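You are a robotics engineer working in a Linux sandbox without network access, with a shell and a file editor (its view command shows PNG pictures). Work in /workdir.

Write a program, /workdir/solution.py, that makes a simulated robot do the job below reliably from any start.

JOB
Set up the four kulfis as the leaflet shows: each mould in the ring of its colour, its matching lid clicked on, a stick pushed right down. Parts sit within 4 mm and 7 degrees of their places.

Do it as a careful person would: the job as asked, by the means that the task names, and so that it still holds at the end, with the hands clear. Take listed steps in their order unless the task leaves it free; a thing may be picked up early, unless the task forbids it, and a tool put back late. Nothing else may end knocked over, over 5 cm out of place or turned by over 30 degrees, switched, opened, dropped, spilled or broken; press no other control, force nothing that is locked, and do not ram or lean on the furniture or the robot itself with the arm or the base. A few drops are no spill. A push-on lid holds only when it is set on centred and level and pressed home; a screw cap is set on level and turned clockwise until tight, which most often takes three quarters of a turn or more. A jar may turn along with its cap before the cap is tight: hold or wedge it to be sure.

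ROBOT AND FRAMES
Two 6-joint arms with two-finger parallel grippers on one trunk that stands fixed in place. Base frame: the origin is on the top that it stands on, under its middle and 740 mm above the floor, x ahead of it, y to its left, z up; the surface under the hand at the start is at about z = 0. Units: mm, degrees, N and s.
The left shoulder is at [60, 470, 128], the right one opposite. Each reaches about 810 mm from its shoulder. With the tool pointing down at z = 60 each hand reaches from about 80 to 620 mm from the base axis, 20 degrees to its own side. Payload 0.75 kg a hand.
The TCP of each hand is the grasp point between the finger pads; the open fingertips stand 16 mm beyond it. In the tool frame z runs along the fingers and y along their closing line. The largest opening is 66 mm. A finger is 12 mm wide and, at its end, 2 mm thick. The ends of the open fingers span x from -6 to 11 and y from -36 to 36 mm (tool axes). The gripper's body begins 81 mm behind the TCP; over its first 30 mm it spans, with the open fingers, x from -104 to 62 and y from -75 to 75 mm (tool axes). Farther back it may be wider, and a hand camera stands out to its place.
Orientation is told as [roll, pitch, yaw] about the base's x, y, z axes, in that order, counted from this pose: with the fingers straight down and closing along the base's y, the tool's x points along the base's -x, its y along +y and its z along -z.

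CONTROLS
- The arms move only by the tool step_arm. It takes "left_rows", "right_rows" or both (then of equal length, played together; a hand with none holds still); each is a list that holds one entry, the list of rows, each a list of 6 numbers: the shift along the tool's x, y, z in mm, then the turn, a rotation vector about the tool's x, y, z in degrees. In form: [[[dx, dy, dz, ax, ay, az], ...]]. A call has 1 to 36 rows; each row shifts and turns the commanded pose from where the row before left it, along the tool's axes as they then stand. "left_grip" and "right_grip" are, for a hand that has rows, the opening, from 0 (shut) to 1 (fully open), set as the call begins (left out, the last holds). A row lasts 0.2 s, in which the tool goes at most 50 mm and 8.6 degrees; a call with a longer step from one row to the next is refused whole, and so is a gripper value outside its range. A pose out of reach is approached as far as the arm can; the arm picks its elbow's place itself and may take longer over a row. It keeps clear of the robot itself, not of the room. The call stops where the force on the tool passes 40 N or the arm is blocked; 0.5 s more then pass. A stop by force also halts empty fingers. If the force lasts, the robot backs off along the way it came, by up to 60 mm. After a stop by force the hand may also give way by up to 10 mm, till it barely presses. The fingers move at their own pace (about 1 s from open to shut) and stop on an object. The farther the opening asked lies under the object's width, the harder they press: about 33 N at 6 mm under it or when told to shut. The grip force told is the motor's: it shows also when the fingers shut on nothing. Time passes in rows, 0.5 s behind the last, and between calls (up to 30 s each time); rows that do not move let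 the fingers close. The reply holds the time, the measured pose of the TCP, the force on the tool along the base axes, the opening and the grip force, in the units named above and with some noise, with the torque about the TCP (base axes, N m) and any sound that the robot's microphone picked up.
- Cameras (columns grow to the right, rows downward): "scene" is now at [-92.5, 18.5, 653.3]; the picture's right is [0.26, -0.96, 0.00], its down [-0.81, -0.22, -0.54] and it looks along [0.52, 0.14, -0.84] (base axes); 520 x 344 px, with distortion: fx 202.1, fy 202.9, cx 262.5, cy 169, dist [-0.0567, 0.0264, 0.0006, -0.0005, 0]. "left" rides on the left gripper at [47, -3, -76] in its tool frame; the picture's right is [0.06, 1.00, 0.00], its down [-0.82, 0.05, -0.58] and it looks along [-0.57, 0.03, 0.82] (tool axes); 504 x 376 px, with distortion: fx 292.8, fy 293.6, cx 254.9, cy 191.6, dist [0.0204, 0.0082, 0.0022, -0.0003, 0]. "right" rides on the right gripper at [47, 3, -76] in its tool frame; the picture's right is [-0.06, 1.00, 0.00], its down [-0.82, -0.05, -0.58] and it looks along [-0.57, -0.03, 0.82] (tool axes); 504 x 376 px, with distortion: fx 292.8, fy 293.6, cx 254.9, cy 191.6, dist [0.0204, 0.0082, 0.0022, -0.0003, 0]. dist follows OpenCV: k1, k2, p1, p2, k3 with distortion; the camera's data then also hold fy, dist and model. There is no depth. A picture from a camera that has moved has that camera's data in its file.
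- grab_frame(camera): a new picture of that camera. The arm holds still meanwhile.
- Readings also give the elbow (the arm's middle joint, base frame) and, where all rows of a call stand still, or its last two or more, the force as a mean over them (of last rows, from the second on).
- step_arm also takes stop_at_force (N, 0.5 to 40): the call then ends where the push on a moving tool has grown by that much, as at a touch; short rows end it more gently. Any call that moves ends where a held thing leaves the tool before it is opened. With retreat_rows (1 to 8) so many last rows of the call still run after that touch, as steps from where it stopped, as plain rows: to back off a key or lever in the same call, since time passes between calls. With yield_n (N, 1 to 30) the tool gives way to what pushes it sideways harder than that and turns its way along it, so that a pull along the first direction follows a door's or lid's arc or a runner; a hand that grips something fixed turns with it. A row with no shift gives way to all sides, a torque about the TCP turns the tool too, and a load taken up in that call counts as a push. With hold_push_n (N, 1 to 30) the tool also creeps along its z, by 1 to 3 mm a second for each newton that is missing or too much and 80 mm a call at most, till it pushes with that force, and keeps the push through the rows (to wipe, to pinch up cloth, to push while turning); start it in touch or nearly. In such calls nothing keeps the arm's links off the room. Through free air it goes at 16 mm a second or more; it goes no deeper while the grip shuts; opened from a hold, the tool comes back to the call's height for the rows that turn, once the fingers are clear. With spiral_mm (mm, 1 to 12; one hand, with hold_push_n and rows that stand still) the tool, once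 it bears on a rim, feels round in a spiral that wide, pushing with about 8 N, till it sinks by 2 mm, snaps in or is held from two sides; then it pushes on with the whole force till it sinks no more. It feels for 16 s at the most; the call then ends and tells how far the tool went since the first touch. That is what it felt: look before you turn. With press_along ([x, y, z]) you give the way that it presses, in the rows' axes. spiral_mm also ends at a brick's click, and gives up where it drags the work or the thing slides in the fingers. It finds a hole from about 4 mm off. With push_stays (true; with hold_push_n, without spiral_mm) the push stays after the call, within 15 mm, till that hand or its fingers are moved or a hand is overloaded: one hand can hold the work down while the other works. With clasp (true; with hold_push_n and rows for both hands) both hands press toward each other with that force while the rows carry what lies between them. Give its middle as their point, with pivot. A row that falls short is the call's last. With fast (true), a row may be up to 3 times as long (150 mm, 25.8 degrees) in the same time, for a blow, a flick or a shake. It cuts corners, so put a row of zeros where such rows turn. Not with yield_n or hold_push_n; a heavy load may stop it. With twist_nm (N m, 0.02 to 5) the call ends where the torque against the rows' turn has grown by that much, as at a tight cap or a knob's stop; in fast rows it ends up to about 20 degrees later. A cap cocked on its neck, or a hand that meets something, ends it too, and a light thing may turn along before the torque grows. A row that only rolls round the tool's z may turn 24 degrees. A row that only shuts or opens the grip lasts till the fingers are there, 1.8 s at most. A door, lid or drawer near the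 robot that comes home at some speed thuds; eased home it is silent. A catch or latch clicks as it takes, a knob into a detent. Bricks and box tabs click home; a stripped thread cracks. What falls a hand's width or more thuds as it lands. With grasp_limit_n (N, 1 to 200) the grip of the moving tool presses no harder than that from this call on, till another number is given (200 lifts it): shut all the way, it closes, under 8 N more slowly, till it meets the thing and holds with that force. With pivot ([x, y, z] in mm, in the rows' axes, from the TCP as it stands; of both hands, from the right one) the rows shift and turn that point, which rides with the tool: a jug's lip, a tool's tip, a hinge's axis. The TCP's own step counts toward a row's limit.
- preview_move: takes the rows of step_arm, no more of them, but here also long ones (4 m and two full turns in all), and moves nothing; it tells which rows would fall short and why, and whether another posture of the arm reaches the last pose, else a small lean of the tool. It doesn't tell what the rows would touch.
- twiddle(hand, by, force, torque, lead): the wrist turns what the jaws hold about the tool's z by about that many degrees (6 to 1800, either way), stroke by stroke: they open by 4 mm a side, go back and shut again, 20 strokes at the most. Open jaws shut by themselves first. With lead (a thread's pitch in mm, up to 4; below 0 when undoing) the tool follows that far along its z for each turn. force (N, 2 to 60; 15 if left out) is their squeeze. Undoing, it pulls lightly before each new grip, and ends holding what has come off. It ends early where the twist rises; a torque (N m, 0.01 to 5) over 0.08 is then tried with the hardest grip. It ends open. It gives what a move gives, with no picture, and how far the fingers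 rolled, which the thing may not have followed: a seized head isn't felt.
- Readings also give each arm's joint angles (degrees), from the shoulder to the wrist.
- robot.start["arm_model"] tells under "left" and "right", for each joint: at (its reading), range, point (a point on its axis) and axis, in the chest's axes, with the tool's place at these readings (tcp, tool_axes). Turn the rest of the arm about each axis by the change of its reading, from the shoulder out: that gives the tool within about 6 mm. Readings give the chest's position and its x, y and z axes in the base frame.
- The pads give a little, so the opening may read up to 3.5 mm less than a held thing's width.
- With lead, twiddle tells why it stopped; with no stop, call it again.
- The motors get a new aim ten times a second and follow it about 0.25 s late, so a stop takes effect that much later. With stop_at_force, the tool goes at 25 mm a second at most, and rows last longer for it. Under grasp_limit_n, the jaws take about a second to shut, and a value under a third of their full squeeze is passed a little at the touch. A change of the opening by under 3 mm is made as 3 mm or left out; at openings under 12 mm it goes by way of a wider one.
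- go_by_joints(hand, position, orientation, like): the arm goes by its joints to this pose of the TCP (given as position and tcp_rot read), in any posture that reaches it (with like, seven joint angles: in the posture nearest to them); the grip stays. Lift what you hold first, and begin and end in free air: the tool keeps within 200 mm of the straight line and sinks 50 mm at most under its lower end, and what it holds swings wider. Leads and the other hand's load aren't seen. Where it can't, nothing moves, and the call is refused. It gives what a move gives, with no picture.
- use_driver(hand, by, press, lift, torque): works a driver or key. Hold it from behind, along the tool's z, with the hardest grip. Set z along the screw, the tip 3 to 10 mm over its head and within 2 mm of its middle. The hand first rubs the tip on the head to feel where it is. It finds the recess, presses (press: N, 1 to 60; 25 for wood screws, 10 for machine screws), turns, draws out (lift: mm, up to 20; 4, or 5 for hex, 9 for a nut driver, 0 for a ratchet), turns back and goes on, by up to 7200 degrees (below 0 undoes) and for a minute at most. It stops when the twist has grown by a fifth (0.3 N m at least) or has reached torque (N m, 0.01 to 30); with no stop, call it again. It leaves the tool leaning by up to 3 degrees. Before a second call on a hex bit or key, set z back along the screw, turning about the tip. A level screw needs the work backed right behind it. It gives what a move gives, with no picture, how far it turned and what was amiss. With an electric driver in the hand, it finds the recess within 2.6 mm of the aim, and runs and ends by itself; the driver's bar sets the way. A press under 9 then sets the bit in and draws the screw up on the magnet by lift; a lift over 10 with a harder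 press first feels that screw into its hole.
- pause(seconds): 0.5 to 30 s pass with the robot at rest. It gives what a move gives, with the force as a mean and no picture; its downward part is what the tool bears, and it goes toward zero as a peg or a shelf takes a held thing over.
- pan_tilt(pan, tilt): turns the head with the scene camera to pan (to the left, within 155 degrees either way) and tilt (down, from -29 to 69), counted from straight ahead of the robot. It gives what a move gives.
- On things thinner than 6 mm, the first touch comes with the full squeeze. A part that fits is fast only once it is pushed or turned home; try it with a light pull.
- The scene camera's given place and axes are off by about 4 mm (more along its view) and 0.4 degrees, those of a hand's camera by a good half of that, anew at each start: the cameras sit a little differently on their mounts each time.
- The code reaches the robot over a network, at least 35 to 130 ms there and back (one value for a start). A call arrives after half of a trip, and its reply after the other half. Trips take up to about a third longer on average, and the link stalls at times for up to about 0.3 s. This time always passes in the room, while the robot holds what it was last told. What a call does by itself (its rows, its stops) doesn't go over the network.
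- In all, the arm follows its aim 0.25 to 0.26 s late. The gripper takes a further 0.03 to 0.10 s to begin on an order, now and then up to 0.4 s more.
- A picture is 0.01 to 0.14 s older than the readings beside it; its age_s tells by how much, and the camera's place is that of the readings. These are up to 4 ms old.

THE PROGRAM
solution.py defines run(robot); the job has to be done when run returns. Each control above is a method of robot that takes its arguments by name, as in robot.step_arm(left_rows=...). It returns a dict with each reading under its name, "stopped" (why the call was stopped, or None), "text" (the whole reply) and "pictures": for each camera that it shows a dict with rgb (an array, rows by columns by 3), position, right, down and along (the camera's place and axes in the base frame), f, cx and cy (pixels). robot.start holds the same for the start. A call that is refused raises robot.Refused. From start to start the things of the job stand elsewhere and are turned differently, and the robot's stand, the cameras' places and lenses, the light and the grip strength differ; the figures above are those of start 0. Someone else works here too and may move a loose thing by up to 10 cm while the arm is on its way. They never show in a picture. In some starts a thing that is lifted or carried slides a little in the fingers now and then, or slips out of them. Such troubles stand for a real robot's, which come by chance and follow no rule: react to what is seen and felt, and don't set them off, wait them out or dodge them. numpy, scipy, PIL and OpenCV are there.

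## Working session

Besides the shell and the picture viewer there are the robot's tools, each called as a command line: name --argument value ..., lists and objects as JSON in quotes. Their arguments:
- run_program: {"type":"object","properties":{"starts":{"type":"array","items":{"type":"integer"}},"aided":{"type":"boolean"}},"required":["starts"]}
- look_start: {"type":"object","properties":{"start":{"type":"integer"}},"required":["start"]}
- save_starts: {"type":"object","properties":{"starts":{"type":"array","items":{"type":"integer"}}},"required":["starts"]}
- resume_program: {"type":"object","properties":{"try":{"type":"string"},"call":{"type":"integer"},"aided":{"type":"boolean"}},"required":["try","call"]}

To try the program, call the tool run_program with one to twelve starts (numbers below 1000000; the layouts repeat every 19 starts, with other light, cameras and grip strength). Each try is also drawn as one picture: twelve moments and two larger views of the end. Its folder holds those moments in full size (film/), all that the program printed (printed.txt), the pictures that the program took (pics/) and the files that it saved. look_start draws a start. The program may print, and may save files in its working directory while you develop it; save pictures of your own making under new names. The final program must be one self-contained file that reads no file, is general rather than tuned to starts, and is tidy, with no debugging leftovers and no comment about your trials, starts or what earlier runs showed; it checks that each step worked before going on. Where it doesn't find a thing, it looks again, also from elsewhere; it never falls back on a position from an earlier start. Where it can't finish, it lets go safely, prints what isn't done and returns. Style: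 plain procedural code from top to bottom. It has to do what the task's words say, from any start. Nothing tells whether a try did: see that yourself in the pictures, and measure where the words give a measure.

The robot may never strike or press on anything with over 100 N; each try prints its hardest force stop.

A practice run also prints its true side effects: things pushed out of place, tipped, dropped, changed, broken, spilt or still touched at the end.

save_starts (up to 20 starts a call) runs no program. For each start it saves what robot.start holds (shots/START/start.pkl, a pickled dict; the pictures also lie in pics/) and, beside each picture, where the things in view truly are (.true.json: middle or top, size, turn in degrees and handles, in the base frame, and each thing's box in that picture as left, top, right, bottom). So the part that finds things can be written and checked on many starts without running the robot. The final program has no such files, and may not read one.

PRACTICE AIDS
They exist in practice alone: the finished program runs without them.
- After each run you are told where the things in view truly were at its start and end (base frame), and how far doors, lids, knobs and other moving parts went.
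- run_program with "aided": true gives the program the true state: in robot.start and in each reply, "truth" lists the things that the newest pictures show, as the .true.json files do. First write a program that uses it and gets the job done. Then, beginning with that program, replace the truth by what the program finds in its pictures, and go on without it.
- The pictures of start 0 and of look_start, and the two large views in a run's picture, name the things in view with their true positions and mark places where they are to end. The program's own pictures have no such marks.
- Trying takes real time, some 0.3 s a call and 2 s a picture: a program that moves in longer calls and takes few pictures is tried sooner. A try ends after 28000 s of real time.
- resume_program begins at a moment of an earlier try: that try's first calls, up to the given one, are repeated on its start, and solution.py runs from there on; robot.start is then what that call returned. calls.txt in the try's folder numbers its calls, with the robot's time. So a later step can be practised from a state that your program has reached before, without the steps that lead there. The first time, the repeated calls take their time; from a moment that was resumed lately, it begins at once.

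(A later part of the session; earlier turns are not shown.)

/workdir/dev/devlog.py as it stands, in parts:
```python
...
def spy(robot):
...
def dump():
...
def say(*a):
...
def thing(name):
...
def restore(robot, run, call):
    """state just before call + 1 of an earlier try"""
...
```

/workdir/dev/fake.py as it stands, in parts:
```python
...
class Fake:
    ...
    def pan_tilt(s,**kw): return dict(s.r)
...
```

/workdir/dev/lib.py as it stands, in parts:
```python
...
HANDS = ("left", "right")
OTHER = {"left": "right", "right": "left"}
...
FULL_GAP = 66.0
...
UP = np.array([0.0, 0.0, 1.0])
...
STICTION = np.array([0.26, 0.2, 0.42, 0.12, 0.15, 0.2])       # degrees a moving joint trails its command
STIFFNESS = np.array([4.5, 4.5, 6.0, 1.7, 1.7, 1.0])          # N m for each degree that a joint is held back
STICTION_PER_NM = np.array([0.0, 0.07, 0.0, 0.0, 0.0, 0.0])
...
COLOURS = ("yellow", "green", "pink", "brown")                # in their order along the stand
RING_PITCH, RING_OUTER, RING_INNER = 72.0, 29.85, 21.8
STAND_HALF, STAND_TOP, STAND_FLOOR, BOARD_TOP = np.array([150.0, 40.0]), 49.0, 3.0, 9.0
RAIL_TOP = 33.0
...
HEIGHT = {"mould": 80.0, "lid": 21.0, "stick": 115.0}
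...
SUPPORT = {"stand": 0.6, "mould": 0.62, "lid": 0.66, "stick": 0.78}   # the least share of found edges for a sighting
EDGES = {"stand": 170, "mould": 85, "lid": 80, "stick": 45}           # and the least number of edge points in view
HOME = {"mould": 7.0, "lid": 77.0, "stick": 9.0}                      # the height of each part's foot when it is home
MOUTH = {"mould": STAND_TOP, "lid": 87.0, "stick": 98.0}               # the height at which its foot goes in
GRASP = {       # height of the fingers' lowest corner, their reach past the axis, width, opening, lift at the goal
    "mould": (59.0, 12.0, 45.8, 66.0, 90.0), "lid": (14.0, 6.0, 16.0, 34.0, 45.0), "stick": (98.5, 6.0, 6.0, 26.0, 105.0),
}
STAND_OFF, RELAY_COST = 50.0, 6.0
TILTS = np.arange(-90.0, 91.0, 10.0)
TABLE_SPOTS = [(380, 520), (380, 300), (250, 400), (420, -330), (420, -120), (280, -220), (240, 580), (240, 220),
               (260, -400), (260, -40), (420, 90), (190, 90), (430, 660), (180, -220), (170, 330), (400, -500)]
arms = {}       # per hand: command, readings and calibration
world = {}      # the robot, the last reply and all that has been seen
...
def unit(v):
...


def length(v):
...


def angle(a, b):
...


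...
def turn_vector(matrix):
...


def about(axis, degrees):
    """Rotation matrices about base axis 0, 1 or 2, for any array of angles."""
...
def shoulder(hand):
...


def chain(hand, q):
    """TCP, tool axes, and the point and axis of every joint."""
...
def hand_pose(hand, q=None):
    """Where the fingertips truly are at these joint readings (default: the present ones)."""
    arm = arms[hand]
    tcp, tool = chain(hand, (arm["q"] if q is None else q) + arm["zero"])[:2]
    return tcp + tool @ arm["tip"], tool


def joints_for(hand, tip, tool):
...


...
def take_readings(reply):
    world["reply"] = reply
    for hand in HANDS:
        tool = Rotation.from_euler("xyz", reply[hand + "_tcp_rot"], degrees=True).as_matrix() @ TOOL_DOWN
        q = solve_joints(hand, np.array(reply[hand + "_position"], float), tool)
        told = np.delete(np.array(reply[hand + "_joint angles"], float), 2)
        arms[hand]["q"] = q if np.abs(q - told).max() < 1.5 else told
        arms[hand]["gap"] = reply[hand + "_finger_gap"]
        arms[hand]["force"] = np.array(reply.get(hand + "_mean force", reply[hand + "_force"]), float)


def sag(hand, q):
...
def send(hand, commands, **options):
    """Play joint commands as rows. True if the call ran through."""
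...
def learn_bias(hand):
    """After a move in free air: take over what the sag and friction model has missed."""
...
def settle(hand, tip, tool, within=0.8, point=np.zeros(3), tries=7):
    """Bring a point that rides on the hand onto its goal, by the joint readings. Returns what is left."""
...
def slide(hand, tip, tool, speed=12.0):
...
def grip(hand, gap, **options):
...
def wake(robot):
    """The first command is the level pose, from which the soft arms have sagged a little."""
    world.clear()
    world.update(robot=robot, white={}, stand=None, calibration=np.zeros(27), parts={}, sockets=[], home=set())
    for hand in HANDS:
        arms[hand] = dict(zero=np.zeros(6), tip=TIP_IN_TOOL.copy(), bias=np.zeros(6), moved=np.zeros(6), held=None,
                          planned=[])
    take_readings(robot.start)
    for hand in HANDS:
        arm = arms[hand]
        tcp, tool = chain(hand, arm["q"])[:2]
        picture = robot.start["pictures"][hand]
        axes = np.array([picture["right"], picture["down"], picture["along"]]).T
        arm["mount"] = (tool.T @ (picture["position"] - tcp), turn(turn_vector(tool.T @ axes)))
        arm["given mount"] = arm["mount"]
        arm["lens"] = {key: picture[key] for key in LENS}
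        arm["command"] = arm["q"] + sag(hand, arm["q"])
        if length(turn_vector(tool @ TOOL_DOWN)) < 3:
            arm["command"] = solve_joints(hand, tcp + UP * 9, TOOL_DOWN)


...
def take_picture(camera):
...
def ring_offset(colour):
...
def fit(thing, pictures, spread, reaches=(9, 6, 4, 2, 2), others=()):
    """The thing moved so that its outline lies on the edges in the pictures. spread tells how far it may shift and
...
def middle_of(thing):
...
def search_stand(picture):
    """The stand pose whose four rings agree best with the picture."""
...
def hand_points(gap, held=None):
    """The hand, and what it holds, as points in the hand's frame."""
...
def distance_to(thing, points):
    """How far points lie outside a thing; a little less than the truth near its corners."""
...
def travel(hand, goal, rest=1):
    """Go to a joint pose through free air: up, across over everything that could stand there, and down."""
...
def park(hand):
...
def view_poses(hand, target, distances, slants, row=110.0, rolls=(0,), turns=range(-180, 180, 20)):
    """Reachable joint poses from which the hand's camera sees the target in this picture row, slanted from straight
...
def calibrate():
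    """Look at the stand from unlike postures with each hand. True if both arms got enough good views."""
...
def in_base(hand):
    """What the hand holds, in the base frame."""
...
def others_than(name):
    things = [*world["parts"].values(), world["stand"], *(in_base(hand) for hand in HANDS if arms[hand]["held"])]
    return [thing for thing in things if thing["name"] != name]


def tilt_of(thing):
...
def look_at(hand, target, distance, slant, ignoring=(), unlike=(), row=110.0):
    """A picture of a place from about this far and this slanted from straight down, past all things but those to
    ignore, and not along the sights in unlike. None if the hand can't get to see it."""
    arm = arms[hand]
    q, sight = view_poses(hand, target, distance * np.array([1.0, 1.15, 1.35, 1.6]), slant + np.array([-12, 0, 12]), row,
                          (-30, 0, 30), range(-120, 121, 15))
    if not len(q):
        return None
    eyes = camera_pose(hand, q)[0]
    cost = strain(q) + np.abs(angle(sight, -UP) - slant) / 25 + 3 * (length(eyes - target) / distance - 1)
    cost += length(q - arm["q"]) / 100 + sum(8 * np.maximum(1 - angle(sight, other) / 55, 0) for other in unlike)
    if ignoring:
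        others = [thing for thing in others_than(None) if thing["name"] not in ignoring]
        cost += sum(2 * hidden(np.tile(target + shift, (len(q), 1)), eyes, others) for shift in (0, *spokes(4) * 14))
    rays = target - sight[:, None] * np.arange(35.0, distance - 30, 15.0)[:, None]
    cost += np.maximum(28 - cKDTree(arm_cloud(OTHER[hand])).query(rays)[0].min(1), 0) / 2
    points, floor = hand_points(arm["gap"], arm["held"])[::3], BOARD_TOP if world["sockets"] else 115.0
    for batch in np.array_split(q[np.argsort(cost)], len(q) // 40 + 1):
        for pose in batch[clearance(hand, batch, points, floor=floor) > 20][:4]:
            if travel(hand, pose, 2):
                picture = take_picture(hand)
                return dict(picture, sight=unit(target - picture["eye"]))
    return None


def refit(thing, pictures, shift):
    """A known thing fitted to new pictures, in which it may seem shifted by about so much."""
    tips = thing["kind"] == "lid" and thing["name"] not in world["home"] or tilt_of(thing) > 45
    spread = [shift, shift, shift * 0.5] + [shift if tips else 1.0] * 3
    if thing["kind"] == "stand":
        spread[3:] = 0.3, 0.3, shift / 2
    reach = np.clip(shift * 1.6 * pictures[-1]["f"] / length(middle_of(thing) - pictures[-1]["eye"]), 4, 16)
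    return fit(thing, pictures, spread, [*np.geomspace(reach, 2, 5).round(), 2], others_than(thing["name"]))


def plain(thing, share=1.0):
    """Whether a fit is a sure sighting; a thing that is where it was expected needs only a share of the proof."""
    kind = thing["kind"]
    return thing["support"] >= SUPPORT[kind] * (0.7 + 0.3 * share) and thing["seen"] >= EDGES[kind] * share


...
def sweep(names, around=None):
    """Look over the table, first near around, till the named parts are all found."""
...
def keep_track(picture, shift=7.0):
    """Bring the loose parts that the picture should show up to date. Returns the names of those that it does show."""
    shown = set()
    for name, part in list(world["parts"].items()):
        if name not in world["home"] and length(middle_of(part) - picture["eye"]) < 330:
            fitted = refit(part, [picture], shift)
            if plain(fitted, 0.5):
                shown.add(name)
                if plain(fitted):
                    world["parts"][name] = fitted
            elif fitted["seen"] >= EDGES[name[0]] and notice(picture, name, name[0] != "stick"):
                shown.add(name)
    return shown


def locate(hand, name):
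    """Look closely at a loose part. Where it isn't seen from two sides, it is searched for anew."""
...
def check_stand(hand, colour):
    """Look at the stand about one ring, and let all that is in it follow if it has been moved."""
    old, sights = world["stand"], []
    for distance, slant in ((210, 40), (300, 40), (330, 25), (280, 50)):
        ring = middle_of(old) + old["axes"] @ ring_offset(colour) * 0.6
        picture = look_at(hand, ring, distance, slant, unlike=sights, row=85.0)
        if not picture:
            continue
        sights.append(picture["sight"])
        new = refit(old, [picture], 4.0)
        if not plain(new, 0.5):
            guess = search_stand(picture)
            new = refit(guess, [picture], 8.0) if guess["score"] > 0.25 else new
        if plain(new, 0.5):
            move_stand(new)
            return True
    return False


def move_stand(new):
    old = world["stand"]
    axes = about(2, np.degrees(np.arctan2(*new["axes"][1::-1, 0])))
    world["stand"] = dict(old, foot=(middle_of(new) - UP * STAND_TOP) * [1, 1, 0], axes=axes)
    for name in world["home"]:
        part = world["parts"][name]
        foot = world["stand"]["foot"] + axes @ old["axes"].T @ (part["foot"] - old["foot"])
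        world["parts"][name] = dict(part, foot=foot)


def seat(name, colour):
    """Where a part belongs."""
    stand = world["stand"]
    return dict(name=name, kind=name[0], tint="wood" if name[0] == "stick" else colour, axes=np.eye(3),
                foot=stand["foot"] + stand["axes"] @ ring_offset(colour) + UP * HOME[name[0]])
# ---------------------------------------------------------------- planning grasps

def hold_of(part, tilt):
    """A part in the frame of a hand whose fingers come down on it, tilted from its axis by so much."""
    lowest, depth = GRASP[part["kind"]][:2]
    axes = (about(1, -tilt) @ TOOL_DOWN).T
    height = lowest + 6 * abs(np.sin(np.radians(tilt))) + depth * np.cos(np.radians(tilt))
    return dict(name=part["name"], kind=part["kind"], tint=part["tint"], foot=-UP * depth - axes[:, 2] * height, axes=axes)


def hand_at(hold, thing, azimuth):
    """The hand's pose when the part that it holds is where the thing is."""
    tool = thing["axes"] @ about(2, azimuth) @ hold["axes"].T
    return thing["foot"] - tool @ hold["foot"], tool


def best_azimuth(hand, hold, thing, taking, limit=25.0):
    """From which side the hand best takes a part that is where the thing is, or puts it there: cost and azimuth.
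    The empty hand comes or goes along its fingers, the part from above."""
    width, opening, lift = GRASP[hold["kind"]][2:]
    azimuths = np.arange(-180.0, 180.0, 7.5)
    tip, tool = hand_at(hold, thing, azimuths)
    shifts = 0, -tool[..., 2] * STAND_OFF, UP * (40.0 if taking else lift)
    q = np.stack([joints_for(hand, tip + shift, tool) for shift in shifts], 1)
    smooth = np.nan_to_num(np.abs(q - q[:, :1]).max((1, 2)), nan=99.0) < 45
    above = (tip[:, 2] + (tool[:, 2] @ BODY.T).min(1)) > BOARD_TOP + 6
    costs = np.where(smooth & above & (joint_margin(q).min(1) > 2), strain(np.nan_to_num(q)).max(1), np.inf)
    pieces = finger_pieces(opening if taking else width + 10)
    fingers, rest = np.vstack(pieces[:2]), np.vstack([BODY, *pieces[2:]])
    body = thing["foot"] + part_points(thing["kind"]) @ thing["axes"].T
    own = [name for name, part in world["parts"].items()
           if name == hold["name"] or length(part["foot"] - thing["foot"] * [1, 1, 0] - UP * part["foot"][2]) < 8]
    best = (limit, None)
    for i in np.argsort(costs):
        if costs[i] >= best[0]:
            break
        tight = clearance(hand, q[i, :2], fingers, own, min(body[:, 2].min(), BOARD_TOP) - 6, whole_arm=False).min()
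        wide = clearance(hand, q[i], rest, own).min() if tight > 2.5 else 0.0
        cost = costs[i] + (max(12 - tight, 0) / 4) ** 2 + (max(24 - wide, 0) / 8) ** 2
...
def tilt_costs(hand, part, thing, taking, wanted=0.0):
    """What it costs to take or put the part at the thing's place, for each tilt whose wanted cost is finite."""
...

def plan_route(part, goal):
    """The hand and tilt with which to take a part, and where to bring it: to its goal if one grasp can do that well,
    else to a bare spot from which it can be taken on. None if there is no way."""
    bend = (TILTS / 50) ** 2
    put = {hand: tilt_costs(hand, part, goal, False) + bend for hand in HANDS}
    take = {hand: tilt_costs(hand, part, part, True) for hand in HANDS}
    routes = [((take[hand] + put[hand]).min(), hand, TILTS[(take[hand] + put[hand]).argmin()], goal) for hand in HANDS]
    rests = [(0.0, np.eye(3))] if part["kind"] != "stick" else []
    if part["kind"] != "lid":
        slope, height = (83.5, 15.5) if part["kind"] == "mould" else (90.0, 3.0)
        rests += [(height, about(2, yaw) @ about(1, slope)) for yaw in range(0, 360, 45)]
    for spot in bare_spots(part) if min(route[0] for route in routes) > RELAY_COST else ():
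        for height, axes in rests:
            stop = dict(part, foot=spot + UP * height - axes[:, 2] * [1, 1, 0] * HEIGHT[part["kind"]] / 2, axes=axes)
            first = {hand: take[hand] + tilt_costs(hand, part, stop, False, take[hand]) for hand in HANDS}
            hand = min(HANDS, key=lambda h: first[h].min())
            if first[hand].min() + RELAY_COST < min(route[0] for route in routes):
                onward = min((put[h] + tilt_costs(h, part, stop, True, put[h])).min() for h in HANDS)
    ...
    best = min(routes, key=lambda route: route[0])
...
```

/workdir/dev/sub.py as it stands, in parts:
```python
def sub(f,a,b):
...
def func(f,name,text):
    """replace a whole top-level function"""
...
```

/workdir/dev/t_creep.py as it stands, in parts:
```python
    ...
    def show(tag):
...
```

View /workdir/v/d2.png

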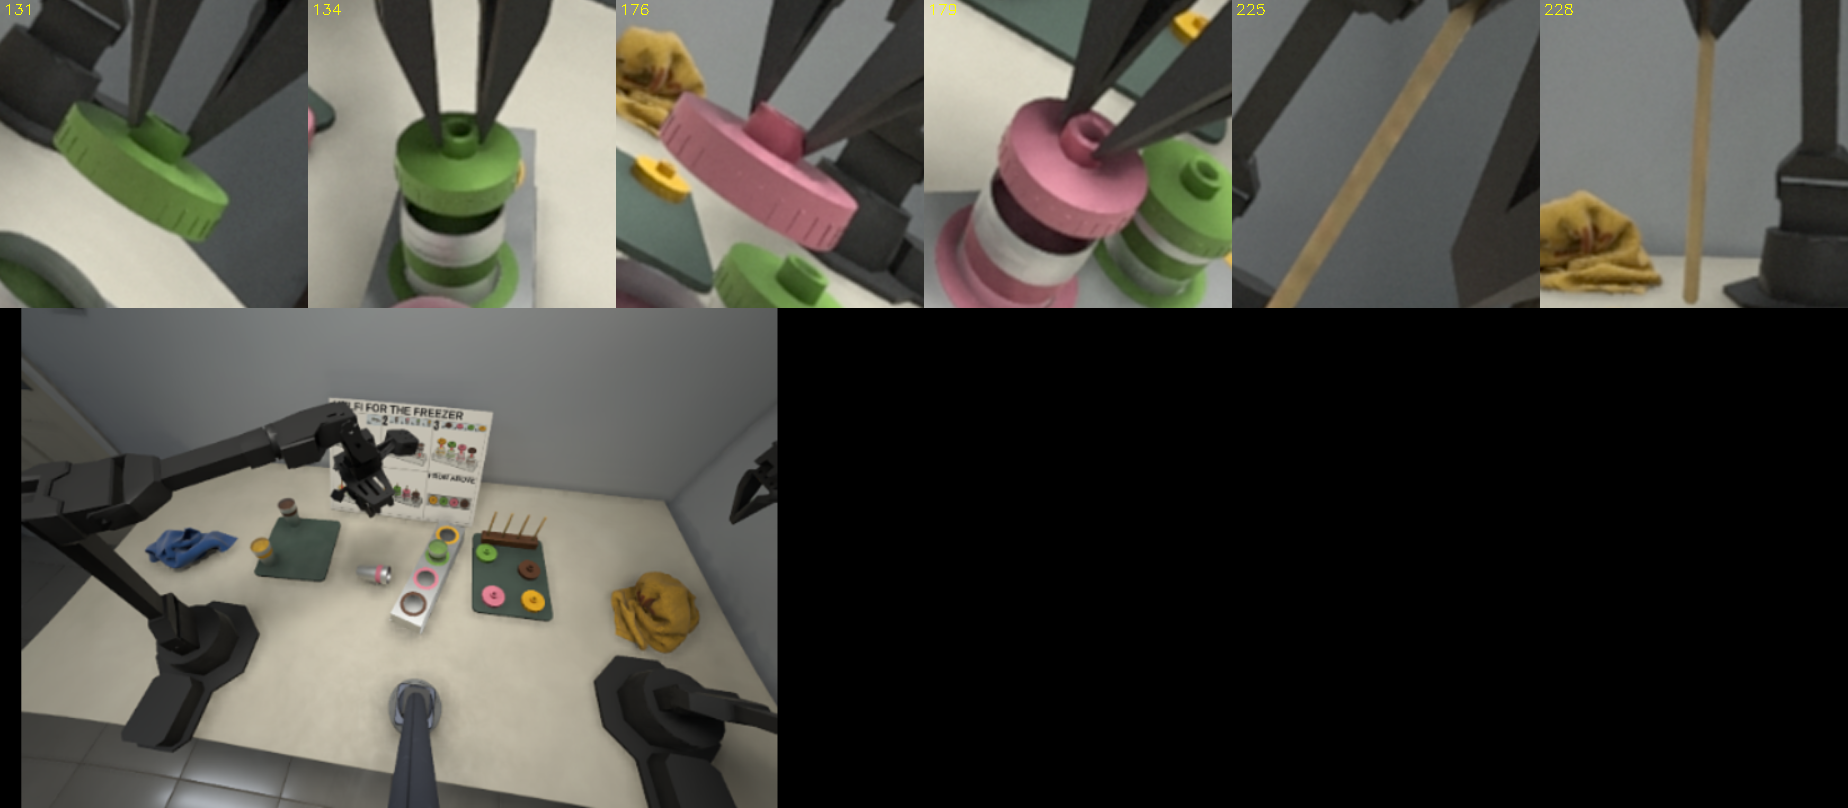

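```bash
cd /workdir
./py - <<'E'
from sub import *
sub('p1','''HOME = {"mould": 7.0, "lid": 77.0, "stick": 9.0} ''','''HOME = {"mould": 7.0, "lid": 79.5, "stick": 19.5}''')
sub('p1','''"lid": 87.0, "stick": 98.0} ''','''"lid": 87.0, "stick": 100.5}''')
sub('p1','"stick": (98.5, 6.0, 6.0, 26.0, 105.0)','"stick": (93.0, 6.0, 6.0, 26.0, 115.0)')
sub('p1','"mould": (59.0, 12.0, 45.8, 66.0, 90.0)','"mould": (59.0, 12.0, 45.8, 66.0, 80.0)')
sub('p1','''STAND_OFF, RELAY''','''DESCENT = {"mould": (43, 34, 20, 8), "lid": (87, 83, 80.5), "stick": (100, 96, 91, 70, 45, 26, 19)}    # heights of the foot
STAND_OFF, RELAY''')
sub('p1','STIFFNESS = np.array([4.5, 4.5, 6.0, 1.7, 1.7, 1.0])  ','STIFFNESS = np.array([3.6, 3.6, 4.8, 1.4, 1.4, 0.8])  ')
sub('p1','STAND_HALF, STAND_TOP, STAND_FLOOR, BOARD_TOP = np.array([150.0, 40.0]), 49.0, 3.0, 9.0','STAND_HALF, STAND_TOP, BOARD_TOP = np.array([150.0, 40.0]), 49.0, 9.0')
sub('p2','''    world["reply"] = reply
''','''    world["reply"] = reply
    world["heard"] += str(reply.get("heard", ""))
''')
sub('p2','parts={}, sockets=[], home=set())','parts={}, sockets=[],\n                 seated={}, done=set(), lost={}, heard="")')
sub('p6','''    cost += length(q - arm["q"]) / 100 + sum(8 * np.maximum(1 - angle(sight, other) / 55, 0) for other in unlike)''',
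'''    cost += length(q - arm["q"]) / 100
    cost += sum(8 * np.maximum(1 - angle(sight[:, :2], other[:2]) / 60, 0) for other in unlike)''')
sub('p6','''hand_points(arm["gap"], arm["held"])[::3], BOARD_TOP''','''hand_points(FULL_GAP)[::3], BOARD_TOP''')
sub('p6','''            if travel(hand, pose, 2):
''','''            if travel(hand, pose, 2):
                if arm["gap"] < FULL_GAP - 3:
                    grip(hand, FULL_GAP)
''')
sub('p6','''    arm = arms[hand]
    q, sight = view_poses(hand, target, distance''','''    arm = arms[hand]
    q, sight = view_poses(hand, target, distance''')
func('p6','refit','''
def refit(thing, pictures, shift):
    """A known thing fitted to new pictures, in which it may seem shifted by about so much."""
    tips = thing["kind"] == "lid" and thing["name"] not in world["done"] or tilt_of(thing) > 45
    spread = [shift, shift, shift * 0.5] + [shift if tips else 1.0] * 3
    if thing["kind"] == "stand":
        spread[3:] = 0.3, 0.3, shift / 2
    reach = np.clip(shift * 1.6 * pictures[-1]["f"] / length(middle_of(thing) - pictures[-1]["eye"]), 4, 16)
    starts = [[*np.geomspace(reach, 2, 5).round(), 2]] + [[4, 3, 2, 2]] * int(reach > 6)
    return max((fit(thing, pictures, spread, reaches, others_than(thing["name"])) for reaches in starts), key=proof)


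def proof(thing):
    return thing["support"] * min(thing["seen"] / EDGES[thing["kind"]], 1.0) ** 0.3
''')
sub('p6','if name not in world["home"] and length','if name not in world["seated"] and length')
func('p6','move_stand','''
def move_stand(new):
    old = world["stand"]
    axes = about(2, np.degrees(np.arctan2(*new["axes"][1::-1, 0])))
    world["stand"] = dict(old, foot=(middle_of(new) - UP * STAND_TOP) * [1, 1, 0], axes=axes)
    for name in world["seated"]:
        part = world["parts"][name]
        foot = world["stand"]["foot"] + axes @ old["axes"].T @ (part["foot"] - old["foot"])
        world["parts"][name] = dict(part, foot=foot)
''')
sub('p6','''    return dict(name=name, kind=name[0], tint="wood" if name[0] == "stick" else colour, axes=np.eye(3),
                foot=stand["foot"] + stand["axes"] @ ring_offset(colour) + UP * HOME[name[0]])''','''    return dict(name=name, kind=name[0], tint="wood" if name[0] == "stick" else colour, axes=np.eye(3),
                foot=stand["foot"] + stand["axes"] @ ring_offset(colour) + UP * HOME[name[0]])


def under(kind, colour):
    """The thing that takes a part of this kind."""
    return world["stand"] if kind == "mould" else world["parts"]["mould" if kind == "lid" else "lid", colour]


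def anchored(picture, anchor):
    """The picture with its camera shifted so that the anchor is seen just where it is believed to be."""
    seen = refit(anchor, [picture], 5.0)
    say('  anchor', anchor['name'], middle_of(seen) - middle_of(anchor), seen['support'], seen['seen'], 'sight', unit(middle_of(anchor) - picture['eye']), round(length(middle_of(anchor) - picture['eye'])))
    return dict(picture, eye=picture["eye"] + middle_of(anchor) - middle_of(seen)) if plain(seen, 0.4) else None


def inspect(hand, name, colour):
    """Look whether a part is in its seat, and enter it as it is found there. Returns how far it stands above home;
    None if it is not there."""
    goal, sights = seat(name, colour), []
    anchor = under(name[0], colour)
    for attempt in range(3):
        aim = goal["foot"] * [1, 1, 0] + UP * (MOUTH[name[0]] + 10)
        picture = look_at(hand, aim, 200, 58, [name, anchor["name"], "stand"], sights, 100.0)
        if not picture:
            hand = OTHER[hand]
            park(OTHER[hand])
            continue
        sights.append(picture["sight"])
        view = anchored(picture, anchor)
        if view is None:
            continue
        guesses = [dict(goal, foot=goal["foot"] + UP * rise) for rise in ((0, 20, 40, 60) if name[0] == "stick" else (0,))]
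        part = max((refit(guess, [view], 3.0) for guess in guesses), key=proof)
        off = middle_of(part) - middle_of(goal)
        say('  inspect', name, off, 'tilt %.1f' % tilt_of(part), part['support'], part['seen'])
        if plain(part, 0.3) and length(off[:2]) < 4 and tilt_of(part) < 6:
            world["parts"][name], world["seated"][name] = dict(goal, foot=goal["foot"] + UP * max(off[2], 0)), colour
            stand = refit(world["stand"], [picture], 3.0)
            if plain(stand, 0.6):
                move_stand(stand)
            return off[2]
        if plain(part, 0.6) and attempt:
            world["parts"][name] = part
            break
    return None''')
func('p7','plan_route','''
def plan_route(part, goal, may_relay):
    """The hand and tilt with which to take a part, and where to bring it: to its goal if one grasp can do that well,
    else to a bare spot from which it can be taken on. None if there is no way."""
    put = {hand: tilt_costs(hand, part, goal, False) + (TILTS / 50) ** 2 for hand in HANDS}
    take = {hand: tilt_costs(hand, part, part, True) for hand in HANDS}
    routes = [((take[hand] + put[hand]).min(), hand, TILTS[(take[hand] + put[hand]).argmin()], goal) for hand in HANDS]
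    if min(route[0] for route in routes) > 2 * RELAY_COST and not may_relay:
        return None
    for stop in stopovers(part) if min(route[0] for route in routes) > 1.5 * RELAY_COST else ():
        first = {hand: take[hand] + tilt_costs(hand, part, stop, False, take[hand]) for hand in HANDS}
        hand = min(HANDS, key=lambda h: first[h].min())
        if first[hand].min() + RELAY_COST < min(route[0] for route in routes):
            onward = min((put[h] + tilt_costs(h, part, stop, True, put[h])).min() for h in HANDS)
            routes.append((first[hand].min() + onward + RELAY_COST, hand, TILTS[first[hand].argmin()], stop))
    best = min(routes, key=lambda route: route[0])
    say('route', part['name'], part['foot'], 'tilt %.0f' % tilt_of(part), '%.1f' % best[0], best[1], best[2], 'direct' if best[3] is goal else (best[3]['foot'], tilt_of(best[3])))
    return best[1:] if best[0] < np.inf else None
''')
sub('p7','''def plan_route(''','''def stopovers(part):
    """Poses in which the part could be left on the bare table."""
    rests = [(0.0, np.eye(3))] if part["kind"] != "stick" else []
    if part["kind"] != "lid":
        slope, height = (83.5, 15.5) if part["kind"] == "mould" else (90.0, 3.0)
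        rests += [(height, about(2, yaw) @ about(1, slope)) for yaw in range(0, 360, 45)]
    return [dict(part, foot=spot + UP * height - axes[:, 2] * [1, 1, 0] * HEIGHT[part["kind"]] / 2, axes=axes)
            for spot in bare_spots(part) for height, axes in rests]


def plan_route(''')
E
cat > src/p8_handle.py <<'E'
# ---------------------------------------------------------------- handling parts

def with_axis(held, axis):
    """The hold with the part's axis set, and its own y axis along the fingers' closing line."""
    x = unit(np.cross([0.0, 1.0, 0.0], axis))
    return dict(held, axes=np.stack([x, np.cross(axis, x), axis], -1))


def holding(hand):
    """Whether the fingers still have their part; if not, it is noted as lost about here."""
    arm = arms[hand]
    if arm["held"] and not -4.5 < arm["gap"] - GRASP[arm["held"]["kind"]][2] < 4.0:
        say('LOST', arm['held']['name'], arm['gap'])
        world["lost"][arm["held"]["name"]] = middle_of(in_base(hand))
        arm["held"] = None
    return arm["held"] is not None


def back_off(hand):
    tip, tool = hand_pose(hand)
    return slide(hand, tip - tool[:, 2] * STAND_OFF, tool, 16.0) or slide(hand, tip + UP * STAND_OFF, tool, 16.0)


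def approach(hand, name, tilt):
    """Bring the open fingers round a part in stages, looking at it from each. True if they got there."""
    part, pictures = world["parts"][name], []
    hold = hold_of(part, tilt)
    azimuth = best_azimuth(hand, hold, part, True)[1]
    if azimuth is None:
        return False
    grip(hand, GRASP[name[0]][3])
    for back, shift in ((STAND_OFF, 5.0), (18.0, 3.0)):
        tip, tool = hand_at(hold, part, azimuth)
        tip = tip - tool[:, 2] * back
        if not (slide(hand, tip, tool) if pictures else travel(hand, joints_for(hand, tip, tool))):
            break
        learn_bias(hand)
        pictures.append(take_picture(hand))
        seen = refit(part, pictures[-1:], shift)
        say('  pick look', back, seen['foot'] - part['foot'], 'tilt %.1f' % tilt_of(seen), '%.2f' % seen['support'], seen['seen'])
        if not plain(seen, 0.3):
            break
        part = world["parts"][name] = refit(seen, pictures, 2.0)
    else:
        tip, tool = hand_at(hold, part, azimuth)
        if slide(hand, tip, tool, 6.0) and settle(hand, tip, tool, 1.5, tries=3) < 4:
            return True
    if pictures:
        back_off(hand)
    return False


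def take(hand, name, tilt):
    """Shut the fingers on the part that stands between them. True if they have it."""
    arm, part = arms[hand], world["parts"][name]
    hold = hold_of(part, tilt)
    if not -4.5 < grip(hand, 0.0) - GRASP[name[0]][2] < 3.0:
        say('MISSED', arm['gap'])
        grip(hand, GRASP[name[0]][3])
        back_off(hand)
        return False
    tip, tool = hand_pose(hand)
    axis, height = unit(tool.T @ part["axes"][:, 2] * [1, 0, 1]), -hold["foot"] @ hold["axes"][:, 2]
    gripped = tool.T @ (part["foot"] + part["axes"][:, 2] * height - tip) * [1, 0, 1]
    arm["held"] = with_axis(dict(hold, foot=gripped - axis * height), axis)
    say('  gripped', arm['gap'], arm['held']['foot'] - hold['foot'])
    del world["parts"][name]
    world["seated"].pop(name, None)
    return True


def raise_part(hand):
    """Lift the held part straight up, clear of what it stands in. True if the hand still has it."""
    part, (tip, tool) = in_base(hand), hand_pose(hand)
    in_stand = distance_to(world["stand"], part["foot"] * [1, 1, 0] + UP * 20) < 0
    slide(hand, tip + UP * max(40.0, (MOUTH[part["kind"]] + 20 - part["foot"][2]) * in_stand), tool, 8.0)
    return holding(hand)


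def release(hand):
    """Open the fingers a little and note where the part is left."""
    part = in_base(hand)
    grip(hand, GRASP[part["kind"]][2] + 8)
    arms[hand]["held"] = None
    world["parts"][part["name"]] = part


def pose_over(hand, goal, azimuth, height):
    """The hand's pose with its part's foot at this height over the goal."""
    return hand_at(arms[hand]["held"], dict(goal, foot=np.r_[goal["foot"][:2], height]), azimuth)


def put_down(hand, stop):
    """Lower the held part onto the table in this pose till it touches, and leave it."""
    azimuth, floor = best_azimuth(hand, arms[hand]["held"], stop, False)[1], stop["foot"][2]
    if azimuth is None or not travel(hand, joints_for(hand, *pose_over(hand, stop, azimuth, floor + 45))):
        return False
    for height in (14, 7, 3, 0, -3, -6):
        if not slide(hand, *pose_over(hand, stop, azimuth, floor + height), 6.0) or arms[hand]["force"][2] > 4:
            break
    if holding(hand):
        release(hand)
    back_off(hand)
    return True


def watch(hand, colour, views):
    """The other hand looks at the held part and at what is to take it, from a new side. The hold is then corrected
    so that the part lies against it as the views show. False if one of the two isn't seen."""
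    arm, part = arms[hand], in_base(hand)
    anchor = under(part["kind"], colour)
    aim = (seat(part["name"], colour)["foot"] * [1, 1, 0] + UP * MOUTH[part["kind"]] + part["foot"]) / 2
    for _ in range(3):
        picture = look_at(OTHER[hand], aim, 180, 66, [anchor["name"], part["name"], "stand"],
                          [view["sight"] for view in views], 100.0)
        if not picture or not holding(hand):
            return False
        view = anchored(picture, anchor)
        views.append(dict(sight=picture["sight"]))
        if view is None:
            continue
        tip, tool = hand_pose(hand)
        view = dict(view, eye=(view["eye"] - tip) @ tool, axes=tool.T @ view["axes"])
        found = find_in_hand(arm["held"], view)
        say('  held', found['foot'] - arm['held']['foot'], turn_vector(found['axes'] @ arm['held']['axes'].T)[:2], '%.2f' % found['support'], found['seen'])
        if plain(found, 0.4):
            views[-1] = view
            both = fit(found, [view for view in views if "eye" in view][-2:], [3, 3, 3, 1.5, 3, 1.5], (6, 4, 2, 2))
            say('  joint', both['foot'] - arm['held']['foot'], turn_vector(both['axes'] @ arm['held']['axes'].T)[:2], '%.2f' % both['support'])
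            agree = both["support"] > 0.85 * found["support"]
            held = both if agree else found
            arm["held"] = with_axis(held, held["axes"][:, 2])
            if agree:
                return True
    return False


def find_in_hand(held, view):
    """The held part fitted to a view in the hand's frame: near where it is believed, else slid or swung in the grip."""
    spread = [5, 4, 5, 1.5, 5, 1.5]
    best = max((fit(held, [view], spread, reaches) for reaches in ((5, 3, 2, 2), (14, 10, 6, 4, 2, 2))), key=proof)
    for swing in (-10, 10, -20, 20, -32, 32) if best["support"] < SUPPORT[held["kind"]] + 0.05 else ():
        swung = dict(held, foot=about(1, swing) @ held["foot"], axes=about(1, swing) @ held["axes"])
        best = max(best, fit(swung, [view], spread, (16, 10, 6, 4, 2, 2)), key=proof)
    return best


def line_up(hand, colour):
    """Bring the held part just over its seat and true it up there by the other hand's camera. Returns the azimuth."""
    arm, kind = arms[hand], arms[hand]["held"]["kind"]
    goal, mouth, views = seat(arm["held"]["name"], colour), MOUTH[kind], []
    azimuth = best_azimuth(hand, arm["held"], goal, False)[1]
    if azimuth is None or not travel(hand, joints_for(hand, *pose_over(hand, goal, azimuth, mouth + 36))):
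        return None
    arm["planned"] = [joints_for(hand, *pose_over(hand, goal, azimuth, z)) for z in np.linspace(HOME[kind], mouth, 4)]
    lined = (holding(hand) and watch(hand, colour, views) and slide(hand, *pose_over(hand, goal, azimuth, mouth + 14))
             and holding(hand) and watch(hand, colour, views))
    arm["planned"] = []
    return azimuth if lined else None


def lower(hand, colour, azimuth):
    """Let the held part down into its seat. False if it bears on something before it is in."""
    arm, kind = arms[hand], arms[hand]["held"]["kind"]
    goal = seat(arm["held"]["name"], colour)
    if in_base(hand)["foot"][2] > MOUTH[kind]:
        tip, tool = pose_over(hand, goal, azimuth, MOUTH[kind] + 6)
        slide(hand, tip, tool, 6.0)
        learn_bias(hand)
        if not holding(hand) or settle(hand, tip, tool, 0.9, arm["held"]["foot"], 5) > 5:
            return False
    for height in DESCENT[kind]:
        if holding(hand) and height < in_base(hand)["foot"][2]:
            slide(hand, *pose_over(hand, goal, azimuth, height), 5.0)
            if holding(hand): say('   down', height, in_base(hand)['foot'] - goal['foot'] * [1, 1, 0], 'F', arm['force'])
            if arm["force"][2] > 6:
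                break
    return holding(hand) and in_base(hand)["foot"][2] < MOUTH[kind] - {"mould": 32, "lid": 2.5, "stick": 12}[kind]


def bear_down(hand, tip, tool, most, travel_limit):
    """From this pose, press straight down harder and harder: till a snap is heard, the force is most, or the hand
    has sunk by travel_limit. Then ease off. True if a snap was heard."""
    arm = arms[hand]
    q = joints_for(hand, tip, tool)
    _, _, joints, axes = chain(hand, q + arm["zero"])
    give = -np.cross(axes, tip - joints)[:, 2] / 1000 / STIFFNESS
    for force in np.arange(6.0, most + 12, 3.5):
        command = q + sag(hand, q) + arm["bias"] + give * force
        went = send(hand, [*np.linspace(arm["command"], command, 4)[1:], command])
        say('   press', force, hand_pose(hand)[0] - tip, 'F', arm['force'], world['heard'])
        if not went or "snap" in world["heard"] or arm["force"][2] > most or hand_pose(hand)[0][2] < tip[2] - travel_limit:
            break
    send(hand, np.linspace(arm["command"], arm["q"] + sag(hand, arm["q"]) + arm["bias"], 7)[1:])
    return "snap" in world["heard"]


def drive_home(hand, kind):
    """With the part in its seat: push a stick to the bottom, press a lid on beside its hub. Then let go.
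    False if the lid did not click."""
    tip, tool = hand_pose(hand)
    if kind == "stick":
        bear_down(hand, tip, tool, 10.0, 14.0)
    if holding(hand):
        release(hand)
    clicked = kind != "lid" or "snap" in world["heard"] or bear_down(hand, tip - UP * 1.5, tool, 33.0, 9.0)
    back_off(hand)
    return clicked


def insert(hand, colour):
    """Bring the held part into its seat, in a few goes if need be. True once it is in."""
    for _ in range(3):
        azimuth = line_up(hand, colour)
        world["heard"] = ""
        if azimuth is not None and lower(hand, colour, azimuth):
            return True
        say('NOT IN', azimuth)
        if not holding(hand) or (in_base(hand)["foot"][2] < MOUTH[arms[hand]["held"]["kind"]] + 25 and not raise_part(hand)):
            return False
        check_stand(OTHER[hand], colour)
        park(OTHER[hand])
    return False


def let_go(hand):
    """Leave what the hand holds on the bare table, or failing that as low as it gets."""
    if not holding(hand):
        return
    part = in_base(hand)
    standing = [dict(part, foot=spot, axes=np.eye(3)) for spot in bare_spots(part)]
    if not any(holding(hand) and put_down(hand, stop) for stop in stopovers(part) + standing) and holding(hand):
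        release(hand)
        back_off(hand)
E
cat > src/p9_run.py <<'E'
# ---------------------------------------------------------------- the job

def find_stand():
    """With the arms out of the way, find the stand by the head camera, or else by a hand's."""
    robot = world["robot"]
    for pan, tilt in ((8, 55), (25, 50), (-12, 50), (8, 42)):
        take_readings(robot.pan_tilt(pan=pan, tilt=tilt))
        picture = take_picture("scene")
        world.setdefault("overview", picture)
        stand = search_stand(picture)
        if stand["score"] > 0.4:
            return stand
    for spot in TABLE_SPOTS:
        hand = nearest_hand(np.r_[spot, 0.0])
        picture = look_at(hand, np.r_[spot, 40.0], 340, 30)
        stand = search_stand(picture) if picture else dict(score=0.0)
        park(hand)
        if stand["score"] > 0.5:
            return stand
    return None


def nearest_hand(place):
    return min(HANDS, key=lambda hand: length(place - shoulder(hand)))


def prepare():
    """Find the stand, true up the arms on it, and find the parts. False if there is no working without more."""
    for _ in range(2):
        for hand in HANDS:
            park(hand)
        world["stand"] = find_stand()
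        if world["stand"] and calibrate():
            sweep([(kind, colour) for kind in ("lid", "mould") for colour in COLOURS] + STICKS)
            world["sockets"] = [dict(kind="socket", foot=part["foot"] * [1, 1, 0], axes=np.eye(3))
                                for part in world["parts"].values() if part["kind"] == "stick"]
            return True
    return False


def part_for(kind, colour):
    """The name of the part for this kulfi; of the sticks, the one that is in it, else the free one nearest to it."""
    if kind != "stick":
        return kind, colour
    own = [name for name in STICKS if world["seated"].get(name) == colour]
    free = [name for name in STICKS if name not in world["seated"]]
    ring = seat(STICKS[0], colour)["foot"]
    return (own or sorted(free, key=lambda name: (name in world["parts"], -length(world["parts"].get(
        name, world["stand"])["foot"] - ring)) if name not in world["parts"] else (True, length(world["parts"][name]["foot"] - ring))))[0]


def finish_seated(name):
    """A part that is in its seat but not home: come down on it with the handier hand and drive it home."""
    part = world["parts"][name]
    for hand in HANDS:
        park(hand)
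    costs = {hand: tilt_costs(hand, part, part, True) + (TILTS / 25) ** 2 for hand in HANDS}
    hand = min(HANDS, key=lambda h: costs[h].min())
    colour, tilt = world["seated"][name], TILTS[costs[hand].argmin()]
    world["heard"] = ""
    if not approach(hand, name, tilt):
        return hand, False
    if name[0] == "lid":
        grip(hand, GRASP["lid"][2] + 8)
    elif take(hand, name, tilt):
        held, tool = arms[hand]["held"], hand_pose(hand)[1]
        lower(hand, colour, np.degrees(np.arctan2(*(tool @ held["axes"])[1::-1, 0])))
    else:
        return hand, False
    return hand, drive_home(hand, name[0])


def fetch(name, colour, may_relay):
    """Take a loose part and bring it into its seat, or to a stop on the way. Returns the hand, and True if it is home."""
    hand = nearest_hand(world["parts"][name]["foot"])
    for _ in range(4):
        park(OTHER[hand])
        if name not in world["parts"]:
            break
        if not locate(hand, name):
            continue
        goal = seat(name, colour)
        route = plan_route(world["parts"][name], goal, may_relay)
        if route is None:
            break
        if route[0] != hand:
            hand = route[0]
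            continue
        if not (approach(hand, name, route[1]) and take(hand, name, route[1])):
            continue
        if raise_part(hand):
            if route[2] is goal and insert(hand, colour):
                return hand, drive_home(hand, name[0])
            if route[2] is not goal and holding(hand) and put_down(hand, route[2]):
                continue
        let_go(hand)
        break
    return hand, False


def deliver(name, colour, may_relay):
    """One go at getting a part home. True if it is seen there."""
    say('=====', name, colour)
    if name not in world["parts"] and not sweep([name], world["lost"].get(name, world["stand"]["foot"])):
        return False
    hand, driven = finish_seated(name) if name in world["seated"] else fetch(name, colour, may_relay)
    ring = seat(name, colour)["foot"][:2]
    last = middle_of(world["parts"][name]) if name in world["parts"] else world["lost"].get(name, np.r_[ring, 0.0])
    if length(last[:2] - ring) > 30:
        return False
    world["parts"].pop(name, None)
    world["seated"].pop(name, None)
    world["lost"][name] = last
    rise = inspect(OTHER[hand], name, colour)
    if rise is not None and (driven if name[0] == "lid" else rise < 3):
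        world["done"].add(name)
    return name in world["done"]


def fill(kind):
    """Give every kulfi its part of this kind, awkward ones first. True if all four are home."""
    def awkwardness(colour):
        part = world["parts"].get(part_for(kind, colour))
        far = length(seat((kind, colour), colour)["foot"] - shoulder(nearest_hand(part["foot"]))) if part else 0.0
        return far + 1000 * (part is not None and tilt_of(part) > 45)

    queue, tried = sorted(COLOURS, key=awkwardness, reverse=True), set()
    for _ in range(14):
        colour = queue.pop(0)
        if not deliver(part_for(kind, colour), colour, colour in tried or not queue):
            queue.append(colour)
        tried.add(colour)
        if not queue:
            return True
    return False


def run(robot):
    wake(robot)
    try:
        if prepare():
            all(fill(kind) for kind in ("mould", "lid", "stick"))
        for hand in HANDS:
            let_go(hand)
            park(hand)
    except robot.Refused as refusal:
        print("A call was refused:", refusal)
    home = {(name[0], world["seated"][name]) for name in world["done"]}
    missing = [f"{colour} {kind}" for kind in HOME for colour in COLOURS if (kind, colour) not in home]
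    print("Not done: " + ", ".join(missing) if missing else "All four kulfis are set up.")
E
./py - <<'E'
from sub import *
sub('p1','''RING_PITCH, RING_OUTER''','''STICKS = [("stick", number) for number in range(4)]           # the other parts are named (kind, colour)
RING_PITCH, RING_OUTER''')
func('p9','part_for','''
def part_for(kind, colour):
    """The name of the part for this kulfi; of the sticks, the one that is in it, else a lost one, else the nearest."""
    if kind != "stick":
        return kind, colour
    ring, parts = seat(STICKS[0], colour)["foot"], world["parts"]
    usable = [name for name in STICKS if world["seated"].get(name, colour) == colour]
    return min(usable, key=lambda name: (name not in world["seated"], name in parts and length(parts[name]["foot"] - ring)))
''')
sub('p6','''    things = [*world["parts"].values(), world["stand"], *(in_base(hand) for hand in HANDS if arms[hand]["held"])]
    return [thing for thing in things if thing["name"] != name]''','''    things = [*world["parts"].values(), world["stand"], *(in_base(hand) for hand in HANDS if arms[hand]["held"])]
    return [thing for thing in things if thing and thing["name"] != name]''')
E
cat > dev/t_full.py <<'E'
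_run = run
def run(robot):
    try: _run(spy(robot))
    finally: dump()
E
cat > dev/build.sh <<'E'
#!/bin/bash
# no argument: final program (say() lines stripped); else with dev log and the given test files
cd /workdir
if [ -n "$1" ]; then cat src/p*.py dev/devlog.py "$@" > solution.py; else python3 dev/final.py; fi
cat src/p*.py dev/devlog.py > dev/lib.py
python3 -m py_compile solution.py; python3 -m pyflakes solution.py 2>/dev/null | head
E
dev/build.sh dev/t_full.py
```

```text
(no output)
```

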